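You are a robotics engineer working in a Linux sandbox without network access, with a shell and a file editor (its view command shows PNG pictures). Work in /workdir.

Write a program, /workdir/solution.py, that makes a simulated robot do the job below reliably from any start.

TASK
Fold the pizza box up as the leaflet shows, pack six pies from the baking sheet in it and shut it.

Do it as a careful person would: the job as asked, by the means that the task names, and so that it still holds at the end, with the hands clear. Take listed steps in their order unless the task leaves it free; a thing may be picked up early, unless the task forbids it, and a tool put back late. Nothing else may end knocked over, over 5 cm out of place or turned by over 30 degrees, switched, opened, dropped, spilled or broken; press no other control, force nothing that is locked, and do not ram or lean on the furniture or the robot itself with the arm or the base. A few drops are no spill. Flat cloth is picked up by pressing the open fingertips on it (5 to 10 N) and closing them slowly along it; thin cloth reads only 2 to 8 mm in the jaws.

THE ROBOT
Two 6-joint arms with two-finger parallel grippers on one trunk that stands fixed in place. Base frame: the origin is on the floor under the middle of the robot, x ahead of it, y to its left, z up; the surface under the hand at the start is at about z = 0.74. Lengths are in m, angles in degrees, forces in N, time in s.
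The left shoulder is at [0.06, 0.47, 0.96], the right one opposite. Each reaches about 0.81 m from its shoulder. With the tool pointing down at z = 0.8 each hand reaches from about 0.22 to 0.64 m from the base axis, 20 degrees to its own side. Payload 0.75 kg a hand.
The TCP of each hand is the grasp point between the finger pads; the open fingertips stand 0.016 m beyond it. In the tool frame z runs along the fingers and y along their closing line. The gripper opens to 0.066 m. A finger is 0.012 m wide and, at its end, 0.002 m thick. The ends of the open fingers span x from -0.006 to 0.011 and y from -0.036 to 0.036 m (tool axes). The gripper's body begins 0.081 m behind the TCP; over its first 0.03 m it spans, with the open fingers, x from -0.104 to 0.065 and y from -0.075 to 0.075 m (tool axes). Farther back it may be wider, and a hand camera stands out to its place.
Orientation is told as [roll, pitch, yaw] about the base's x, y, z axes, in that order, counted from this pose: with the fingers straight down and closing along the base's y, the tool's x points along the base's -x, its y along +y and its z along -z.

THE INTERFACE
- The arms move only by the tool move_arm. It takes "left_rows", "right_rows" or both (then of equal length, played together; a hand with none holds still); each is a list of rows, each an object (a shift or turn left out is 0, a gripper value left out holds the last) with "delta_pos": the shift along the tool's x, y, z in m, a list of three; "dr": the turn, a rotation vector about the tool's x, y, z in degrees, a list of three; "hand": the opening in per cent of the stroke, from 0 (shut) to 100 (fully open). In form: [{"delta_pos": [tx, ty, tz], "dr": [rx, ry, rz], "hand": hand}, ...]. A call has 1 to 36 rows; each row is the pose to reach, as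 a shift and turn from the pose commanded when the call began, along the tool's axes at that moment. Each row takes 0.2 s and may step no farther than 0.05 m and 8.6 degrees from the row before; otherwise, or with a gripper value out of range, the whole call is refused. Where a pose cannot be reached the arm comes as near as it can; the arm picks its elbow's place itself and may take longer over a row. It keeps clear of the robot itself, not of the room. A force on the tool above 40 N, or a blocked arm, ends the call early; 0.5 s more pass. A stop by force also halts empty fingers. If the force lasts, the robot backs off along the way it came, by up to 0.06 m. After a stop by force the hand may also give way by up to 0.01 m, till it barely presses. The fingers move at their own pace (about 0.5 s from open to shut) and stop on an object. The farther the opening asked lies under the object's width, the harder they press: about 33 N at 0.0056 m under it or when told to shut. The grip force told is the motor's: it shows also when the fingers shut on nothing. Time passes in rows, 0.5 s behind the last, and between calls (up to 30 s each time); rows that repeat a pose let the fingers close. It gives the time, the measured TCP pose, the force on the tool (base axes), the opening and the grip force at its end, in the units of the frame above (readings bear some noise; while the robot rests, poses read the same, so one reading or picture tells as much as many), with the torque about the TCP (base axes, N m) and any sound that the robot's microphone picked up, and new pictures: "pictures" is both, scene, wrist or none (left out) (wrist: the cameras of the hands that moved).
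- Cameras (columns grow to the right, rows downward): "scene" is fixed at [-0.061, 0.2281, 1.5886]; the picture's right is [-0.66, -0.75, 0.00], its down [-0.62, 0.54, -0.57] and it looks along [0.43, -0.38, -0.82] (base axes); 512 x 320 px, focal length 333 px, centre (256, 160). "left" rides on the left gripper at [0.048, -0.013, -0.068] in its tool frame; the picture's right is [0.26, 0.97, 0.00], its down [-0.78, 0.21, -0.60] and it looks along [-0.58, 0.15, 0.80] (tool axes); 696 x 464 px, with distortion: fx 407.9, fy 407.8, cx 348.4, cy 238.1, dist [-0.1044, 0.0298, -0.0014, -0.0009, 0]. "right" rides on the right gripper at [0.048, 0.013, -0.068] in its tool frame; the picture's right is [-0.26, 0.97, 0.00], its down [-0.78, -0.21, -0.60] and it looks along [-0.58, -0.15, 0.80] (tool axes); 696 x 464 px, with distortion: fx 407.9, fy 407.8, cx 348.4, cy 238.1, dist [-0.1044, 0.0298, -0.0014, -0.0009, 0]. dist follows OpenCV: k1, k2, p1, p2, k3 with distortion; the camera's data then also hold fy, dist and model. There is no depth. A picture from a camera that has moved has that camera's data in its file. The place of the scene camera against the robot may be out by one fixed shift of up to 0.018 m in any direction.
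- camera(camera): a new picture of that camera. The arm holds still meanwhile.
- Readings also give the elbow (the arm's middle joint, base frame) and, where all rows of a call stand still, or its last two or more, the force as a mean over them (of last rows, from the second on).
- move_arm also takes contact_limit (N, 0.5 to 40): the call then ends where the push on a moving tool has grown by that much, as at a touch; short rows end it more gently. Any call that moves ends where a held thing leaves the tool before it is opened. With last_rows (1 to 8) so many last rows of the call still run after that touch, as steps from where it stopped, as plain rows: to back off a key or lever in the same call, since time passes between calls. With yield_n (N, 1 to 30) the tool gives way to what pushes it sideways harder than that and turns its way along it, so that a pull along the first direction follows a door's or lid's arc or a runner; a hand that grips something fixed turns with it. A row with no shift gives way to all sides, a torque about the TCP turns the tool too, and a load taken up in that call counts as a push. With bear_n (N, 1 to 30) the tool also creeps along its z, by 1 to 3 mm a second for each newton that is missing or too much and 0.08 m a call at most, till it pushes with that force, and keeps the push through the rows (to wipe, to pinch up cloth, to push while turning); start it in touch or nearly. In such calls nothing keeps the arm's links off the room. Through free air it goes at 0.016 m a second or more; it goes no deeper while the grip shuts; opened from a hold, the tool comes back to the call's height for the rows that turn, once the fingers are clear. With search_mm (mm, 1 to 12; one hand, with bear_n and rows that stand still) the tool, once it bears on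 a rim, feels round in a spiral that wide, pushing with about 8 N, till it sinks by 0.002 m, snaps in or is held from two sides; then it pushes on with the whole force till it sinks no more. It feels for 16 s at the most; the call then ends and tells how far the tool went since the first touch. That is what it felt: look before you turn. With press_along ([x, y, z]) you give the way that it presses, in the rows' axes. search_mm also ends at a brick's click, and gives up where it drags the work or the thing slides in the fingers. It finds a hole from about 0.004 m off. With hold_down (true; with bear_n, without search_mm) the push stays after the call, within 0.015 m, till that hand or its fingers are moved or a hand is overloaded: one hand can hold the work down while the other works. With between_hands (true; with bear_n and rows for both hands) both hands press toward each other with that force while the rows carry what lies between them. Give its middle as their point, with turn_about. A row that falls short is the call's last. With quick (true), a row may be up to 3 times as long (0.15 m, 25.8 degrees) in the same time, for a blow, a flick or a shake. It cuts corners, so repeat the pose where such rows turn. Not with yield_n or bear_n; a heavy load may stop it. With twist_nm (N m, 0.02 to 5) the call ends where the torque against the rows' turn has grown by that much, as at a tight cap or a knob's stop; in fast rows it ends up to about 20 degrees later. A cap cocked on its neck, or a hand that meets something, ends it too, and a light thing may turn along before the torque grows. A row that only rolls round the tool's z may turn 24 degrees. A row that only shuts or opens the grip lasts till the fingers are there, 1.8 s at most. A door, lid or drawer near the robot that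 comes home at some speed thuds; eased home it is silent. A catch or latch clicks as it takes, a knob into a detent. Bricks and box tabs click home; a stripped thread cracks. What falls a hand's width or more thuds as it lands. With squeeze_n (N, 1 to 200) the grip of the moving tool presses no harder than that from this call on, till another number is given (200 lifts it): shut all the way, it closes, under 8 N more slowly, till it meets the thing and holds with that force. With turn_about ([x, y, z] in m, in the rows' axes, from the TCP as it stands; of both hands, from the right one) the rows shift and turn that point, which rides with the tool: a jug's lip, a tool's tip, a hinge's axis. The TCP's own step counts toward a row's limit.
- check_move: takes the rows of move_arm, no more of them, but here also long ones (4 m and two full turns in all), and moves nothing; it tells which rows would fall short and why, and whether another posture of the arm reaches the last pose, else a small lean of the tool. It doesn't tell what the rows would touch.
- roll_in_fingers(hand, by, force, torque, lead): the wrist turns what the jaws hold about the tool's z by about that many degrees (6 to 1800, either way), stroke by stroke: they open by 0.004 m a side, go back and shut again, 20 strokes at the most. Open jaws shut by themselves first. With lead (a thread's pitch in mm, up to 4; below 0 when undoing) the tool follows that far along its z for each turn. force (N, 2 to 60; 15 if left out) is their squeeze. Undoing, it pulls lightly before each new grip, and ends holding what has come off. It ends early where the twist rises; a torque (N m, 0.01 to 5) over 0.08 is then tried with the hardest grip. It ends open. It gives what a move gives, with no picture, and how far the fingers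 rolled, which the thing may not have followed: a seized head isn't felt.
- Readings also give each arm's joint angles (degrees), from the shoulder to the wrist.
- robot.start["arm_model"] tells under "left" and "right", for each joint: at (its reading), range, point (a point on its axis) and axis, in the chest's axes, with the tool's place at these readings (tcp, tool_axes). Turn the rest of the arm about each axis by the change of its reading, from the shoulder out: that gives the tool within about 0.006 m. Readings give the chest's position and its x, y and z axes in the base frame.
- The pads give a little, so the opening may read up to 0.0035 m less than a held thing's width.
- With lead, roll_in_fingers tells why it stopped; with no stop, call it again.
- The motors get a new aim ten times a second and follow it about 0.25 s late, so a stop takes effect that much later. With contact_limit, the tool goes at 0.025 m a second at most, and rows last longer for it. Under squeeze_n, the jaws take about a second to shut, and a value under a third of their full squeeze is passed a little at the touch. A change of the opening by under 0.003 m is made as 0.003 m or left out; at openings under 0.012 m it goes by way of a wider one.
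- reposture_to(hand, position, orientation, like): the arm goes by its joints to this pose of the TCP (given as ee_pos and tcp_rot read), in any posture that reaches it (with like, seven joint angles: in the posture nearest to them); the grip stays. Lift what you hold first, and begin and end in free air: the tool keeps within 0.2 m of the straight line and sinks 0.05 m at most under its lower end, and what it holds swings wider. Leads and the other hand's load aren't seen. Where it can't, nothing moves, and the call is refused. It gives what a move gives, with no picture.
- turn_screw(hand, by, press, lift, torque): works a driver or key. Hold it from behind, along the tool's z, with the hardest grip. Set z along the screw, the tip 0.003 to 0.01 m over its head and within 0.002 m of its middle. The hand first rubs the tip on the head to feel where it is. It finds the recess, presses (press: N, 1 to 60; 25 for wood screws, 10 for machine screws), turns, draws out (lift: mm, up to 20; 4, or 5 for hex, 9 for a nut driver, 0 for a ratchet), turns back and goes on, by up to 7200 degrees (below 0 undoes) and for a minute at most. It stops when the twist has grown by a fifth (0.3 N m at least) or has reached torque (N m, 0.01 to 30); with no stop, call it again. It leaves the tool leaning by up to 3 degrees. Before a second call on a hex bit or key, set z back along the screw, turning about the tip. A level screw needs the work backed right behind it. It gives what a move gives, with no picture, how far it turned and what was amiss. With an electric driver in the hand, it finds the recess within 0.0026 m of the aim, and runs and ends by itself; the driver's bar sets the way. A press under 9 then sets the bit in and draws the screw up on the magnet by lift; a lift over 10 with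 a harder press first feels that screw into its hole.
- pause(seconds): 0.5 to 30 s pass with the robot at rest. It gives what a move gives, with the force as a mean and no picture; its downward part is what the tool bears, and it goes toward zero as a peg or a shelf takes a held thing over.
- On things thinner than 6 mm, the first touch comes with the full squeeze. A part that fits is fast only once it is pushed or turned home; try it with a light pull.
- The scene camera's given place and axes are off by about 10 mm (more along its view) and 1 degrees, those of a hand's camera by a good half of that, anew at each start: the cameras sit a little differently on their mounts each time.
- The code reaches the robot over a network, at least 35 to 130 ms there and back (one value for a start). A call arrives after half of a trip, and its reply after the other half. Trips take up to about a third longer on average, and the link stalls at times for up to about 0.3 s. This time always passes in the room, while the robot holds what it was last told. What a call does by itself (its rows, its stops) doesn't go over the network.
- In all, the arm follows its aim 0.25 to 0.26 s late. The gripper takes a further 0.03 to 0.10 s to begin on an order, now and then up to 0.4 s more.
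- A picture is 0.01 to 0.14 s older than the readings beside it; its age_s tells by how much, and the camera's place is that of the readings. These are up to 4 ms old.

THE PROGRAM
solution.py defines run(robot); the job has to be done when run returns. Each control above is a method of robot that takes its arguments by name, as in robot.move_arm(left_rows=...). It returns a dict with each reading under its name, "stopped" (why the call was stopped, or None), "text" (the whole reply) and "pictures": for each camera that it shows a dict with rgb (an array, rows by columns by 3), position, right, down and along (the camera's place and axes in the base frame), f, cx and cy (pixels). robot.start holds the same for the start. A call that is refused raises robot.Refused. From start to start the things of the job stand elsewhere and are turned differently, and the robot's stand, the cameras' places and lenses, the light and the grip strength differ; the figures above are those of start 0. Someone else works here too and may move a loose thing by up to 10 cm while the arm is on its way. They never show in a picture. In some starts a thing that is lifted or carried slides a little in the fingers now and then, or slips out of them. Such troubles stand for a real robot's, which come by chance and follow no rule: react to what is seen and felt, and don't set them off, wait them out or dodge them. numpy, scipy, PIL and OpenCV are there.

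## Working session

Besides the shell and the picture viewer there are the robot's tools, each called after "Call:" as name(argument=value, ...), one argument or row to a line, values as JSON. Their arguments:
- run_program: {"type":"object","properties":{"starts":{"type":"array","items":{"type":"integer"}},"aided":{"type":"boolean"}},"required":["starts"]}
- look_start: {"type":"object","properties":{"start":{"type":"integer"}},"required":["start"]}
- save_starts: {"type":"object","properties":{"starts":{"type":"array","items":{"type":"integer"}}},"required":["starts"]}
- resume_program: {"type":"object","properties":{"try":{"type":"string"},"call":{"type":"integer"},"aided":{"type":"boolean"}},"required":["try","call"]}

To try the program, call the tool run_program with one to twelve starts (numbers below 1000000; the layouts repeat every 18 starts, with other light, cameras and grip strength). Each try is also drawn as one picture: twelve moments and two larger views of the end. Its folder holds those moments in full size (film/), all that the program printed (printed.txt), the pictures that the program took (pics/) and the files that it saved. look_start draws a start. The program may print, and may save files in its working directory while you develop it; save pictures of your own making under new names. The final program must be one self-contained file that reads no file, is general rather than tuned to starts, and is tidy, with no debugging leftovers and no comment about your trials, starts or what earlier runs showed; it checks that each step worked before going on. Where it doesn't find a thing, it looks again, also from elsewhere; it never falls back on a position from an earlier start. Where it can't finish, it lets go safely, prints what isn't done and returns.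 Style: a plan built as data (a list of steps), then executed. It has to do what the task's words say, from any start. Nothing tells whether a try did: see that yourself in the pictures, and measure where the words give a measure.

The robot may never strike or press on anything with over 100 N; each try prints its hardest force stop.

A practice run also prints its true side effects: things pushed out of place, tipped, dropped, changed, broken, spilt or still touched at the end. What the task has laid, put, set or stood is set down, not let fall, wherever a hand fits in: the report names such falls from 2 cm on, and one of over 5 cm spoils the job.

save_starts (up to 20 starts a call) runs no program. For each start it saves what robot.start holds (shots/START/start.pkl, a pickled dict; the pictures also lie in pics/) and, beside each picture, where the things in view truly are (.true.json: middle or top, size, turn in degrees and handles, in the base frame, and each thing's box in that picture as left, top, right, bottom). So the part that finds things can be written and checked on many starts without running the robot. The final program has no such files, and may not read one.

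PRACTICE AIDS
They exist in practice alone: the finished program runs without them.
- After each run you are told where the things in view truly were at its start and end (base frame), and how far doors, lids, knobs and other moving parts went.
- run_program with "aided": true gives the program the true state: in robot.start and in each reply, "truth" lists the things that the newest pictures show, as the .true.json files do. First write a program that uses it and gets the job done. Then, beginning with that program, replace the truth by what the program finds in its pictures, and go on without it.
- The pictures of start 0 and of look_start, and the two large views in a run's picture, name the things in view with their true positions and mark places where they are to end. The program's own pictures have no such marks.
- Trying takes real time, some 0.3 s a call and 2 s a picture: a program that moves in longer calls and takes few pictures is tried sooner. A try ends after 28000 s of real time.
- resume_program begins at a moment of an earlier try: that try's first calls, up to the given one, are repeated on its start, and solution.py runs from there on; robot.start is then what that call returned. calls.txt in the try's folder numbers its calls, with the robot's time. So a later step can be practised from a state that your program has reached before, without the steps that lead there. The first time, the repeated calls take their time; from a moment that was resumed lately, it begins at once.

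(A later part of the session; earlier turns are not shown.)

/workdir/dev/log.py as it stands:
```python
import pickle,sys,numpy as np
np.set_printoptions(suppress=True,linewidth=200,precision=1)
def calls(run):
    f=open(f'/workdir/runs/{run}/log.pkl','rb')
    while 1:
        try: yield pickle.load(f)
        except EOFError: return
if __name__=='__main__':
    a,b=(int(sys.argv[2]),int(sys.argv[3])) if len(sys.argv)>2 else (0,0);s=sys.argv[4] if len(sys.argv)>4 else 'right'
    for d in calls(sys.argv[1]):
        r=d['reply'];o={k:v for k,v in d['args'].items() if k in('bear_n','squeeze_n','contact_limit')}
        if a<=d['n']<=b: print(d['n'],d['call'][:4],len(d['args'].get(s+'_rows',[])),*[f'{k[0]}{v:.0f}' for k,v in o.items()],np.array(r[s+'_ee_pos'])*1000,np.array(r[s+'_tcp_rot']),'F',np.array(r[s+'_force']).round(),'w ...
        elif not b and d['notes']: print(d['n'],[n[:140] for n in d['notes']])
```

Call:
resume_program(
  try="044_start0",
  call=227,
  aided=true,
)

```text
start 0: the program ran to its end; ended at 861 s after 180 calls; force stops 0; side effects: none; picture: runs/045_start0/film.png
truly, at the start (base frame, m): pizza box middle [0.368, -0.277, 0.741], turned 178.0 degrees; pie middle [0.316, 0.184, 0.755], turned -74.0 degrees; pizza box inside top [0.368, -0.279, 0.743], turned 178.0 degrees; pie middle [0.413, 0.118, 0.755], turned 138.0 degrees; pie middle [0.479, 0.215, 0.755], turned -148.0 degrees; pie middle [0.331, 0.102, 0.755], turned 175.0 degrees; pie middle [0.494, 0.134, 0.755], turned 101.0 degrees; pie middle [0.397, 0.2, 0.755], turned -111.0 degrees; baking sheet middle [0.405, 0.159, 0.744], turned 101.0 degrees; pizza box front wall middle [0.373, -0.145, 0.741], turned to -0.0 degrees (shut 90.0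, open 0.0); pizza box wall top middle [0.374, -0.116, 0.741], turned to -0.0 degrees (shut 90.0, open 0.0); pizza box right front ear middle [0.246, -0.14, 0.741], turned to -0.0 degrees (shut 90.0, open 0.0); pizza box inner wall middle [0.375, -0.088, 0.741], turned to 0.0 degrees (shut 90.0, open 0.0); pizza box right side middle [0.241, -0.273, 0.741], turned to 0.0 degrees (shut 90.0, open 0.0); pizza box left front ear middle [0.5, -0.149, 0.741], turned to -0.0 degrees (shut 90.0, open 0.0); pizza box left side middle [0.495, -0.281, 0.741], turned to 0.0 degrees (shut 90.0, open 0.0)
truly, at the end (base frame, m): pizza box middle [0.307, -0.379, 0.742], turned 164.0 degrees; pie middle [0.316, 0.184, 0.755], turned -74.0 degrees; pizza box inside top [0.306, -0.381, 0.743], turned 164.0 degrees; pie middle [0.413, 0.118, 0.755], turned 138.0 degrees; pie middle [0.479, 0.215, 0.755], turned -148.0 degrees; pie middle [0.331, 0.102, 0.755], turned 175.0 degrees; pie middle [0.494, 0.134, 0.755], turned 101.0 degrees; pie middle [0.397, 0.2, 0.755], turned -111.0 degrees; pizza box front wall middle [0.344, -0.252, 0.742], turned to 0.0 degrees (shut 90.0, open 0.0); pizza box inner wall middle [0.353, -0.22, 0.772], turned to 2.3 degrees (shut 90.0, open 0.0); pizza box wall top middle [0.351, -0.227, 0.745], turned to 72.5 degrees (shut 90.0, open 0.0); pizza box left front ear middle [0.445, -0.281, 0.767], turned to -2.5 degrees (shut 90.0, open 0.0); pizza box right front ear middle [0.241, -0.222, 0.767], turned to -5.5 degrees (shut 90.0, open 0.0); pizza box left side middle [0.407, -0.408, 0.767], turned to 84.5 degrees (shut 90.0, open 0.0); pizza box right side middle [0.207, -0.35, 0.767], turned to 84.8 degrees (shut 90.0, open 0.0); pizza box left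 back ear middle [0.35, -0.509, 0.77], turned to 71.0 degrees (shut 90.0, open 0.0)
truly, parts that move: pizza box front wall turns from 90 (shut) to 0 (open) degrees: -0 at the start, -1.1 to 2.1 on the way, 0 at the end; pizza box wall top turns from 90 (shut) to 0 (open) degrees: -0 at the start, -0 to 131.4 on the way, 72.5 at the end; pizza box right front ear turns from 90 (shut) to 0 (open) degrees: -0 at the start, -16.6 to -0 on the way, -5.5 at the end; pizza box inner wall turns from 90 (shut) to 0 (open) degrees: 0 at the start, -1.4 to 15 on the way, 2.3 at the end; pizza box right side turns from 90 (shut) to 0 (open) degrees: 0 at the start, 0 to 142 on the way, 84.8 at the end; pizza box left front ear turns from 90 (shut) to 0 (open) degrees: -0 at the start, -17.8 to 1.7 on the way, -2.5 at the end; pizza box left side turns from 90 (shut) to 0 (open) degrees: 0 at the start, 0 to 142.5 on the way, 84.5 at the end; pizza box right back ear turns from 90 (shut) to 0 (open) degrees: -0.2 at the start, -16.6 to 114.8 on the way, 66.4 at the end
19 d-169,-20,-6 a-5.6 
   open in 44,-22 out 83,-20 l2 F-4,-2,24 w50 g0 d-171,-23,-6 a-5.6 
 look11 sh0.41 ov0.98 at 310,-363,-14 err[ 6.5  0.4 -0.6  2.4] near front ear=72/-5.6
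== watch top lip @ 353
== inspect front @ 353
 look12 sh0.62 ov0.99 at 305,-362,-16 err[ 1.4  1.3 -0.7  0.4] front=0/-0.0
== pry front @ 355
   press in -8,3 out 58,0 l-2 F5,6,25 w66 g0 d-1,-1,-0 a0.0 top=78.0 lip=3.9 
   close in -8,3 out 54,0 l-2 F7,8,20 w62 g9 d-1,-1,-0 a0.1 top=89.5 lip=3.9 
   roll in -8,3 out 27,27 l34 F-9,-5,33 w42 g0 d-1,-1,-0 a2.1 top=131.4 lip=7.7 
== inspect front @ 368
 look13 sh0.71 ov0.99 at 307,-371,-16 err[ 1.5  1.7 -0.5  0.3] front=0/1.1
== pry front @ 370
   press in -7,3 out 58,0 l-2 F3,4,23 w65 g0 d-2,-2,-0 a1.1 top=78.8 lip=3.8 
   close in -7,3 out 54,0 l-2 F7,8,16 w62 g8 d-2,-2,-0 a0.7 top=89.4 lip=3.8 
   roll in -8,4 out 29,28 l34 F-7,-4,32 w44 g0 d-2,-2,-0 a2.1 top=128.9 lip=7.1 
== inspect front @ 383
 look14 sh0.71 ov0.99 at 307,-381,-16 err[ 1.7  1.8 -0.3  0. ] front=8/1.1
== square far side @ 385
   square in -1,18 out 1,18 l4 F7,1,0 w2 g33 d-1,0,-0 a92.3 top=78.8 lip=3.8 
   free in -16,84 out 8,86 l4 F1,0,-4 w24 g0 d-1,0,-0 a84.5 top=78.8 lip=3.8 
== square near side @ 389
   square in 5,84 out 5,84 l5 F0,-0,3 w0 g26 d-1,0,-0 a84.8 top=78.8 lip=3.8 
   free in -4,148 out 20,151 l6 F1,1,-5 w24 g0 d-1,0,-0 a84.8 top=78.8 lip=3.8 
== inspect front @ 393
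 look15 sh0.68 ov0.99 at 309,-380,-16 err[ 2.6  0.7 -1.4  0.5] front=2/0.9
== watch top lip far front ear near front ear @ 395
== roll_over @ 395
   roll in -16,53 out 25,53 l-1 F5,4,-3 w41 g0 d-2,1,-0 a0.0 top=72.5 lip=2.3 far front ear=-2.5 near front ear=-5.5 
   roll in -29,49 out 9,48 l-1 F4,3,-3 w38 g0 d-2,1,-0 a0.0 top=72.5 lip=2.3 far front ear=-2.5 near front ear=-5.5 
   roll in -40,47 out 0,46 l-1 F4,3,-3 w41 g0 d-2,1,-0 a0.0 top=72.5 lip=2.3 far front ear=-2.5 near front ear=-5.5 
   roll in -38,30 out -3,29 l-1 F-0,0,3 w35 g0 d-2,1,-0 a0.0 top=72.5 lip=2.3 far front ear=-2.5 near front ear=-5.5 
   roll in -25,24 out -1,24 l-1 F-4,-3,2 w24 g0 d-2,1,-0 a0.0 top=72.5 lip=2.3 far front ear=-2.5 near front ear=-5.5 
   roll in -16,21 out -2,21 l-1 F-2,-1,2 w15 g0 d-2,1,-0 a0.0 top=72.5 lip=2.3 far front ear=-2.5 near front ear=-5.5 
   roll in -12,21 out -2,21 l-1 F-4,-2,3 w10 g0 d-2,1,-0 a0.0 top=72.5 lip=2.3 far front ear=-2.5 near front ear=-5.5 
   shut in -6,21 out -6,21 l-1 F-4,-2,2 w0 g25 d-2,1,-0 a0.0 top=72.5 lip=2.3 far front ear=-2.5 near front ear=-5.5 
== end @ 407
```

```bash
cd /workdir; head -58 runs/045_start0/printed.txt | cut -c1-130
```

```text
== side far side @ 227
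 look0 sh0.71 ov0.99 at 373,-295,-8 err[-1.7  3.7  0.1  0.3] far side=71/74.6
   press in -45,3 out 20,5 l2 F2,1,18 w65 g0 d1,-4,-0 a74.6 
   lean in -46,4 out -9,36 l41 F-2,2,30 w49 g0 d1,-4,-0 a113.2 
   over in -43,4 out -17,27 l41 F2,2,27 w35 g0 d-1,-5,-0 a128.1 
   over in -42,4 out -22,21 l41 F5,3,22 w26 g4 d-1,-5,-0 a141.0 
   # 239 stopped in row 2 (right hand): the held thing left
   over in -40,4 out -22,20 l42 F6,0,13 w24 g4 d-1,-5,-0 a141.8 
   back in -39,3 out 15,11 l8 F-2,-4,23 w55 g0 d-3,-5,-0 a84.3 
== side near side @ 246
 look1 sh0.56 ov0.98 at 371,-296,-8 err[ 1.2  4.5 -0.6  0.4] near side=78/78.9
   press in -47,3 out 15,5 l2 F-1,1,20 w62 g0 d-1,-4,-0 a78.9 
   lean in -48,4 out -12,36 l42 F-3,-3,21 w48 g0 d-2,-4,-0 a114.3 
   over in -46,4 out -21,26 l42 F-9,-6,20 w34 g0 d-2,-4,-0 a130.1 
   # 257 stopped in row 4 (right hand): the held thing left
   over in -44,4 out -25,21 l42 F-1,-2,19 w25 g4 d-2,-4,-0 a141.7 
   back in -43,3 out 12,10 l8 F-6,1,22 w55 g0 d-1,-4,-0 a84.7 
== fix @ 264
== inspect far side @ 264
 look2 sh0.73 ov0.99 at 370,-298,-8 err[ 0.2  2.9  0.3 -0.2] far side=83/84.2
== move_box 407 -271 3 @ 266
 look3 sh0.70 ov0.95 at 402,-269,2 err[ 0.4  3.5 -0.3  0.2] far side=81/82.1
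== fold_ear far back ear @ 273
 look4 sh0.92 ov0.99 at 404,-270,2 err[ 2.   2.  -1.7  0.4]
   press in -20,-24 out 25,-21 l2 F5,0,20 w66 g0 d-2,-2,-0 a-5.4 
   turn in -24,-24 out -16,-24 l2 F-4,-2,28 w11 g0 d-1,-4,-0 a120.8 
   open in -24,-24 out 13,-22 l2 F0,-0,19 w50 g0 d-1,-4,-0 a76.1 
 look5 sh0.95 ov1.00 at 406,-273,2 err[ 2.2  1.2 -1.8  0.1] far back ear=72/71.7
== fold_ear near back ear @ 291
 look6 sh0.94 ov0.99 at 406,-273,2 err[ 2.3  1.3 -1.7  0. ]
   press in -17,-24 out 27,-21 l2 F-4,-2,21 w66 g0 d-2,-1,-0 a-4.5 
   turn in -13,-24 out -7,-24 l3 F3,-5,17 w8 g0 d-4,-2,-0 a114.4 
   open in -14,-24 out 23,-21 l3 F-5,-3,23 w50 g0 d-7,2,-0 a67.6 
 look7 sh0.94 ov1.00 at 377,-269,0 err[ 1.7  2.8 -0.8  0.1] near back ear=76/67.3
== fold_ear far front ear @ 309
 look8 sh0.75 ov0.99 at 377,-269,0 err[ 1.7  3.5 -0.4  0.3]
   press in -14,-22 out 31,-19 l2 F6,6,18 w65 g0 d-2,-3,-0 a-4.3 
   # 319 stopped in row 10 (right hand): the held thing lef
   # 322 stopped in row 8 (right hand): the arm was blocked
   # 325 stopped in row 6 (right hand): the arm was blocked
   turn in 13,-22 out 28,-21 l2 F-1,5,21 w17 g33 d162,-34,79 a1.6 
   open in 12,-23 out 53,-21 l2 F1,2,22 w50 g0 d162,-34,79 a-2.5 
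 look9 sh0.27 ov0.97 at 457,-321,-10 err[-82.3 -18.   -0.7 -88.8] far front ear=60/-2.5
== fold_ear near front ear @ 333
 look10 sh0.36 ov0.92 at 475,-340,-10 err[-63.8 -37.1  -0.5 -89.3]
   press in -65,-22 out -20,-19 l2 F-2,-0,19 w66 g0 d64,37,89 a-5.6 
   # 343 stopped in row 10 (right hand): the held thing lef
   turn in 44,-22 out 55,-21 l2 F5,6,19 w12 g19 d-169,-20,-6 a-5.6 
   open in 44,-22 out 83,-20 l2 F-4,-2,24 w50 g0 d-171,-23,-6 a-5.6 
 look11 sh0.41 ov0.98 at 310,-363,-14 err[ 6.5  0.4 -0.6  2.4] near front ear=72/-5.6
== watch top lip @ 353
== inspect front @ 353
 look12 sh0.62 ov0.99 at 305,-362,-16 err[ 1.4  1.3 -0.7  0.4] front=0/-0.0
== pry front @ 355
   press in -8,3 out 58,0 l-2 F5,6,25 w66 g0 d-1,-1,-0 a0.0 top=78.0 lip=3.9 
   close in -8,3 out 54,0 l-2 F7,8,20 w62 g9 d-1,-1,-0 a0.1 top=89.5 lip=3.9 
   roll in -8,3 out 27,27 l34 F-9,-5,33 w42 g0 d-1,-1,-0 a2.1 top=131.4 lip=7.7 
== inspect front @ 368
```

```bash
cd /workdir; python3 - <<'E'
import sys;sys.path.insert(0,'dev')
from log import *
for d in calls('045_start0'):
    if 292<=d['n']<=308:
        r=d['reply'];t={x['name'][10:]:x.get('now') for x in r.get('truth',[]) if 'now' in x};b=[(x['centre'],x['yaw'],x['tilt']) for x in r.get('truth',[]) if x['name']=='pizza box']
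        print(d['n'],len(d['args'].get('right_rows',[])),np.array(r['right_ee_pos'])*1000,np.array(r['right_tcp_rot']),np.array(r['right_force']).round(),'w%.0f'%(r['right_gripper_width']*1e3),b,t.get('right side'),t.get('right back ear'))
E
```

```text
292 0 [ 403.4 -260.1  909.9] [ -1.3  -2.4 -85.1] [ 3.  2. -1.] w66 [([0.404, -0.274, 0.742], -178.0, 0)] 84.4 None
293 1 [ 403.6 -260.4  909.9] [ -1.3  -2.4 -85.1] [ 3.  2. -0.] w66 [([0.404, -0.274, 0.742], -178.0, 0)] 84.4 None
294 13 [ 300.1 -391.5  781.3] [ -3.6  -0.5 -41.8] [2. 1. 3.] w66 [([0.404, -0.274, 0.742], -178.0, 0)] 84.4 -4.5
295 3 [ 297.6 -390.4  762.5] [ -4.3   0.  -41.8] [-2. -0.  2.] w66 [([0.404, -0.274, 0.742], -178.0, 0)] 84.4 -4.5
296 4 [ 298.6 -390.1  760.7] [ -4.   -0.2 -41.6] [-2. -1. 13.] w66 [([0.404, -0.274, 0.741], -178.0, 0)] 84.4 -4.5
297 4 [ 298.6 -390.2  760.7] [ -4.   -0.2 -41.6] [ 0.  0. 15.] w66 [([0.404, -0.274, 0.741], -178.0, 0)] 84.4 -4.5
298 4 [ 298.6 -390.2  760.7] [ -4.   -0.3 -41.6] [-2. -0. 17.] w66 [([0.404, -0.274, 0.741], -178.0, 0)] 84.4 -4.5
299 4 [ 298.7 -390.2  760.6] [ -3.9  -0.2 -41.6] [-4. -2. 21.] w66 [([0.404, -0.274, 0.741], -178.0, 0)] 84.4 -4.5
300 6 [ 307.9 -391.3  760.2] [ -4.2   0.3 -26. ] [-6. -4. 23.] w51 [([0.402, -0.276, 0.741], -178.0, 0)] 85.5 9.2
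301 10 [ 321.  -386.6  760. ] [-4.3  0.8  3.4] [-2. -6. 24.] w36 [([0.402, -0.276, 0.741], -178.0, 0)] 86.3 55.3
302 14 [ 327.3 -373.8  759.6] [-3.8  1.3 46.7] [ 4. -4. 16.] w19 [([0.402, -0.275, 0.741], -178.0, 0)] 72.5 101.4
303 5 [ 323.8 -369.8  759.1] [-3.8  1.4 47.2] [ 3. -5. 17.] w8 [([0.402, -0.275, 0.741], -178.0, 0)] 72.2 114.4
304 0 [ 323.5 -369.   759.1] [-3.8  1.4 47.1] [ 2. -4. 23.] w8 [([0.402, -0.275, 0.741], -178.0, 0)] 72.2 114.8
305 15 [ 334.5 -379.8  760.4] [-3.8  1.3 47.9] [-5. -3. 23.] w50 [([0.399, -0.271, 0.741], -178.0, 0)] 71.7 67.6
306 3 [ 332.6 -378.5  762.5] [-3.2  2.1 48.3] [-0. -1. -4.] w50 [([0.398, -0.27, 0.742], -178.0, 0)] 71.7 67.5
307 5 [ 329.7 -377.4  862.7] [-3.3  2.1 48.3] [ 2.  0. -5.] w50 [([0.382, -0.273, 0.795], -179.0, 21)] 58.2 68.4
308 0 [ 403.1 -263.5  915.8] [ -0.5  -1.9 -85.1] [-5. -2. -1.] w50 [([0.375, -0.272, 0.742], 180.0, 0)] 68.2 67.3
```

```bash
cd /workdir; ls; wc -l src/*.py exp/*.py
```

```text
build.sh
dev
exp
pics
runs
shots
solution.py
src
start0
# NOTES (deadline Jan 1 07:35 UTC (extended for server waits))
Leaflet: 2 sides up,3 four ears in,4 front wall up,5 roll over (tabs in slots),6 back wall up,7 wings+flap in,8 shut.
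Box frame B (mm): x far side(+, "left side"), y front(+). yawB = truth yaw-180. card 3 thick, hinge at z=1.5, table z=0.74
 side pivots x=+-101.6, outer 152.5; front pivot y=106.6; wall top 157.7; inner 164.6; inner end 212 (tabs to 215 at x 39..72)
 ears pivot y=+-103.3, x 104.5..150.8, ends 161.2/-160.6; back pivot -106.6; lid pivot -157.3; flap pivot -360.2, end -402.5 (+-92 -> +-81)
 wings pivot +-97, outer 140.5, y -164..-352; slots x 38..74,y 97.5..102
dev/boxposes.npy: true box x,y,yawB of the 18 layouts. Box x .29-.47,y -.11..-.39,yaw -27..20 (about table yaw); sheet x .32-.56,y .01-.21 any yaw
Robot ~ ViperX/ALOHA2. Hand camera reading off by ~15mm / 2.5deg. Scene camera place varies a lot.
Arm FK at q=0 (right): waist z at (.06,-.47), shoulder z=.96 axis y, elbow +(.0595,0,.3) axis y, roll z, wrist pitch at +.3 (y), roll z, TCP +.2; tool axes = identity. left: mirrored (axes 0,3,5 negated)
Hand cam mount truly off by up to 13 mm (calibrate from fingertips in picture); joint offsets up to 5 deg; offsets-only model leaves ~1.2mm/0.2deg.
dev/flat.py: outline of blank + edge fit (works). runs/003_start{0,7,2}/log.pkl: calibration pictures (last 4: opening 75,50,25,0)
  299 src/a_arm.py
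  262 src/b_box.py
  103 src/c_cal.py
  257 src/d_job.py
   57 src/z_dev.py
   10 exp/cal.py
    9 exp/e1.py
   19 exp/e2.py
 1016 total
```

```bash
cd /workdir; cat src/a_arm.py
```

```text
"""Fold a pizza box as its leaflet shows, pack six pies in it and shut it."""
import cv2
import numpy as np
from scipy.ndimage import gaussian_filter1d, map_coordinates, minimum_filter1d
from scipy.optimize import least_squares
from scipy.spatial.transform import Rotation as Rot

# ------------------------------------------------------------------ geometry
# Lengths are in mm, angles in degrees, forces in N; poses are 4 x 4 matrices.

X, Y, Z = np.eye(3)
inv, norm = np.linalg.inv, np.linalg.norm


def rot(axis, degrees):
    t = np.radians(degrees)
    k = np.array([[0, -axis[2], axis[1]], [axis[2], 0, -axis[0]], [-axis[1], axis[0], 0]])
    return np.eye(3) + np.sin(t) * k + (1 - np.cos(t)) * k @ k


def pose(rotation=None, place=(0, 0, 0)):
    T = np.eye(4)
    T[:3, 3] = place
    if rotation is not None:
        T[:3, :3] = rotation
    return T


def shift(x=0., y=0., z=0.):
    return pose(place=(x, y, z))


def turn(axis, degrees):
    return pose(rot(axis, degrees))


def about(point, axis, degrees):
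    return shift(*point) @ turn(axis, degrees) @ shift(*-point)


def ramp(count):
    return np.arange(1, count + 1) / count


def rotvec(rotation):
    return Rot.from_matrix(rotation[:3, :3]).as_rotvec(degrees=True)


def twist(v):
    return pose(Rot.from_rotvec(v[:3], degrees=True).as_matrix(), v[3:])


def carry(T, points):
    return np.asarray(points, float) @ T[:3, :3].T + T[:3, 3]


def between(A, B, t):
    turned = Rot.from_rotvec(t * rotvec(A[:3, :3].T @ B[:3, :3]), degrees=True).as_matrix()
    return pose(A[:3, :3] @ turned, A[:3, 3] + t * (B[:3, 3] - A[:3, 3]))


def apart(A, B):
    return norm(A[:3, 3] - B[:3, 3]), norm(rotvec(A[:3, :3].T @ B[:3, :3]))


def yaw_of(T):
    return np.degrees(np.arctan2(T[1, 0], T[0, 0]))


def wrap(degrees):
    return (degrees + 180) % 360 - 180


def unit(v):
    return v / np.maximum(norm(v, axis=-1, keepdims=True), 1e-9)


class Trouble(Exception):
    """A step did not come out as it should."""


# ------------------------------------------------------------------ the arms

DOWN = pose(np.diag([-1., 1, -1]))      # fingers down, closing along y, camera looking along +x
TIP = shift(3.5, 0, 16)                 # the point between the fingertips, in the tool frame
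STROKE = 66.
STILL = (np.eye(4), None)               # a step that moves neither hand nor fingers
JOINTS = [0, 1, 3, 4, 5, 6]
STIFFNESS = np.array([2.5, 4.6, 3.8, .9, 1.4, .2])      # N m per degree


def hand_at(x, y, z, yaw=0., pitch=0., roll=0.):
    return shift(x, y, z) @ turn(Z, yaw) @ turn(Y, pitch) @ turn(X, roll) @ DOWN


class Arm:
    """One arm. Poses are those of the point between its fingertips."""

    def __init__(self, robot, side):
        self.robot, self.side = robot, side
        model, chest = robot.start['arm_model'][side], np.array([0, 0, 960.])
        self.axes = unit(np.array(model['axis'], float)[JOINTS])
        self.points = np.array(model['point'])[JOINTS] * 1000 + chest
        self.at = np.array(model['at'])[JOINTS]
        self.range = np.array(model['range'])[JOINTS]
        tool = Rot.from_matrix(np.array(model['tool_axes']).T).as_matrix()
        self.tip = pose(tool, np.array(model['tcp']) * 1000 + chest) @ TIP
        self.offsets = np.zeros(6)      # true joint angles less their readings
        self.read(robot.start)
        shot = robot.start['pictures'][side]
        lens = Rot.from_matrix(np.c_[shot['right'], shot['down'], shot['along']]).as_matrix()
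        self.mount = inv(self.pose) @ pose(lens, np.array(shot['position']) * 1000)     # camera on the hand
        self.white = np.ones(3)         # how this camera sees grey
        self.command, self.aim = self.q.copy(), self.q.copy()
        self.sense, self.bias, self.lead = np.zeros(6), np.zeros(6), np.zeros(6)
        self.band = np.array([.16, .7, .4, .12, .25, .14])      # dead band of each joint
        self.doubt = np.array([np.diag([.09, (.3 * b) ** 2]) for b in self.band])

    def forward(self, q, jacobian=False):
        R, t, points, axes = np.eye(3), np.zeros(3), [], []
        for axis, point, angle in zip(self.axes, self.points, q - self.at):
            points.append(R @ point + t)
            axes.append(R @ axis)
            r = rot(axis, angle)
            t, R = t + R @ (point - r @ point), R @ r
        T = pose(R, t) @ self.tip
        if not jacobian:
            return T
        return T, np.r_[np.cross(axes, T[:3, 3] - np.array(points)).T / 1000, np.array(axes).T]

    def inverse(self, T, q):
        for _ in range(40):
            U, J = self.forward(q, True)
            error = np.r_[(T[:3, 3] - U[:3, 3]) / 1000, np.radians(rotvec(T[:3, :3] @ U[:3, :3].T))]
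            if abs(error).max() < 1e-5:
                break
            step = np.degrees(np.linalg.solve(J.T @ J + 1e-5 * np.eye(6), J.T @ error))
            q = q + step * min(1, 20 / abs(step).max())
        return q

    def posture(self, T):
        """The elbow-up joint angles for a pose, or None where it is out of reach."""
        mirror = 1 if self.side == 'right' else -1
        waist = np.degrees(np.arctan2(*(T[:2, 3] - self.points[0, :2])[::-1]))
        q = self.inverse(T, np.array([mirror * waist, 20, 90, 0, 70, mirror * wrap(waist - yaw_of(T @ DOWN))]))
        read = q - self.offsets
        free = (read > self.range[:, 0] + 3).all() and (read < self.range[:, 1] - 3).all() and q[2] > 24
        return q if free and apart(self.forward(q), T)[0] < .5 else None

    def read(self, reply):
        side = self.side
        tool = Rot.from_euler('xyz', reply[side + '_tcp_rot'], degrees=True).as_matrix() @ DOWN[:3, :3]
        T = pose(tool, np.array(reply[side + '_ee_pos']) * 1000) @ TIP
        self.q = self.inverse(T, np.array(reply[side + '_joint angles'])[JOINTS])
        self.width, self.grip = reply[side + '_gripper_width'] * 1000, reply[side + '_grip_force']
        self.force, self.reply = np.array(reply[side + '_force']), reply
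        self.short = 'out of reach' in reply.get('text', '')
        if reply.get('stopped'):
            self.lead = np.zeros(6)

    @property
    def pose(self):
        return self.forward(self.q + self.offsets)

    @property
    def goal(self):
        return self.forward(self.aim + self.offsets)

    def send(self, commands, widths, **options):
        """Play joint commands as rows. False if the robot stopped on the way."""
        for first in range(0, len(commands), 36):
            back, rows = TIP @ inv(self.forward(self.command)), []
            for q, width in zip(commands[first:first + 36], widths[first:first + 36]):
                D = back @ self.forward(q) @ inv(TIP)
                rows.append({'delta_pos': (D[:3, 3] / 1000).tolist(), 'dr': rotvec(D).tolist()})
                if width is not None:
                    rows[-1]['hand'] = float(np.clip(100 * width / STROKE, 0, 100))
            self.read(self.robot.move_arm(**{self.side + '_rows': rows}, **options))
            self.command = q
            if self.reply['stopped'] or self.short:
                self.command, self.aim = self.q.copy(), self.q.copy()
                return False
        return True

    def follow(self, stops, step=25., angle=6., **options):
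        """Go through stops (pose, opening, force that the fingertips exert), allowing for give and friction."""
        A, commands, widths = self.goal, [], []
        for T, width, force in stops:
            far, turned = apart(A, T)
            count = int(max(far / step, turned / angle)) + 1
            for i in range(count):
                q = self.inverse(between(A, T, (i + 1) / count), self.aim + self.offsets) - self.offsets
                self.sense = np.clip(self.sense + (q - self.aim) / .06, -1, 1)
                self.aim = q
                give = 0 if force is None else self.forward(q, True)[1][:len(force)].T @ force / STIFFNESS
                command = q + self.bias + self.band * self.sense + give
                before = commands[-1] if commands else self.command
                far, turned = apart(self.forward(before) @ inv(TIP), self.forward(command) @ inv(TIP))
                parts = int(max(far / 45, turned / 8)) + 1
                commands += [before + (command - before) * (k + 1) / parts for k in range(parts)]
                widths += [width] * parts
            A = T
        return self.send(commands, widths, **options)

    def travel(self, poses, width=None, **options):
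        """Go through poses in free air, and learn the joints' lag from where the arm comes to rest."""
        self.aim, start = self.q.copy(), self.q.copy()
        if not self.follow([(T, width, None) for T in poses], **options):
            return False
        for j in range(6):
            far = min(abs(self.aim[j] - start[j]), 20)
            self.doubt[j] += np.diag([.0009 + .0006 * far, .0002 * far * self.band[j]])
            if abs(self.sense[j]) == 1:
                h = np.array([1, self.sense[j]])
                gain = self.doubt[j] @ h / (h @ self.doubt[j] @ h + (.06 + .005 * far) ** 2)
                change = gain * np.clip(self.aim[j] - self.q[j], -1.5, 1.5)
                self.bias[j] = np.clip(self.bias[j] + change[0], -1.5, 1.5)
                self.band[j] = np.clip(self.band[j] + change[1], .05, 1.3)
                self.doubt[j] -= np.outer(gain, h @ self.doubt[j])
        return True

    def settle(self, T, width=None, within=2., **options):
        for _ in range(5):
            if not self.travel([T], width, **options):
                return False
            far, turned = apart(self.pose, T)
            if far < within and turned < within * .4:
                break
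        return True

    def swing(self, T):
        """Go by the joints to a pose in free air; this also makes the commanded pose known exactly."""
        q = self.posture(T)
        if q is None:
            raise Trouble('a pose is out of reach')
        q = q - self.offsets
        T = self.forward(q) @ inv(TIP)
        angles = Rot.from_matrix((T @ DOWN)[:3, :3]).as_euler('xyz', degrees=True)
        self.read(self.robot.reposture_to(hand=self.side, position=(T[:3, 3] / 1000).tolist(),
                                          orientation=angles.tolist(), like=np.insert(q, 2, 0).tolist()))
        self.command, self.aim, self.sense, self.lead = q, self.q.copy(), np.zeros(6), np.zeros(6)

    def nudge(self, steps, **options):
        """Play steps (motion in the room, opening) from wherever the arm is told to be, also in contact."""
        tool, rows = self.pose @ inv(TIP), []
        for motion, width in steps:
            D = inv(tool) @ motion @ tool
            rows.append({'delta_pos': (D[:3, 3] / 1000).tolist(), 'dr': rotvec(D).tolist()})
            if width is not None:
                rows[-1]['hand'] = float(np.clip(100 * width / STROKE, 0, 100))
        self.read(self.robot.move_arm(**{self.side + '_rows': rows}, **options))
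        return not self.reply['stopped']

    def leading(self, load, steps, axes):
        """Add to steps what the soft joints need for the fingertips to exert that load without straying."""
        J = self.forward(self.q, True)[1]
        lead = J @ (J[:3].T @ load / STIFFNESS) * np.r_[[1000 * np.radians(1)] * 3, 1, 1, 1]
        change, self.lead, tips = (lead - self.lead) * axes, lead, self.pose[:3, 3]
        parts = np.minimum(np.arange(1, len(steps) + 1) / 3, 1)[:, None] * np.roll(change, 3)
        return [(shift(*tips) @ twist(part) @ shift(*-tips) @ motion, width) for part, (motion, width) in zip(parts, steps)]

    def bear(self, force, steps, side=np.zeros(3), **options):
        """Play steps while the hand keeps pressing down, and sideways with that force."""
        return self.nudge(self.leading(side - force * Z, steps, [1, 1, 0, 1, 1, 1]), bear_n=force, hold_down=True,
                          press_along=(-self.pose[2, :3]).tolist(), **options)

    def press(self, force, side=np.zeros(3)):
        """Come to bear with that force in stages, as the arm overshoots where it is stiff."""
        for stage in np.linspace(5, force, int(force / 6) + 1):
            self.bear(stage, [STILL] * 4, side * stage / force)

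    def pivot(self, force, sign, axis, degrees, width=None):
        """Keep one fingertip pressed on its spot while the hand turns about it and the jaws go to a width."""
        goal = rot(axis, degrees) @ self.pose[:3, :3]
        for _ in range(3):
            degrees = rotvec(goal @ self.pose[:3, :3].T) @ axis
            tip, way, change = self.finger(sign), -sign * self.pose[:3, 1], 0 if width is None else width - self.width
            share = .5 + .2 * abs(way[2]) * -np.sign(change)     # a leaning hand must not lift the fingertip
            steps = [(about(tip, axis, degrees * t) @ shift(*way * change * share * t), width and self.width + change * t)
                     for t in ramp(int(max(abs(degrees) / 3.5, abs(change) / 3.2)) + 1)]
            if self.bear(force, steps + steps[-1:], squeeze_n=200):
                return
            self.bear(.6 * force, [STILL] * 3)

    def ease(self, steps):
        """Stop pressing in the course of these steps."""
        self.nudge(self.leading(np.zeros(3), steps, 1), squeeze_n=200)

    def rise(self, height, width=None, **options):
        count = int(height / 22) + 1
        self.nudge([(shift(z=height * (i + 1) / count), width) for i in range(count)], **options)

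    def finger(self, sign):
        """Where the tip of one finger is."""
        return carry(self.pose, [0, sign * self.width / 2, 0])

    def shoot(self, width=STROKE):
        self.nudge([(shift(), width)], pictures='wrist', squeeze_n=200)
        return self.reply['pictures'][self.side]
```

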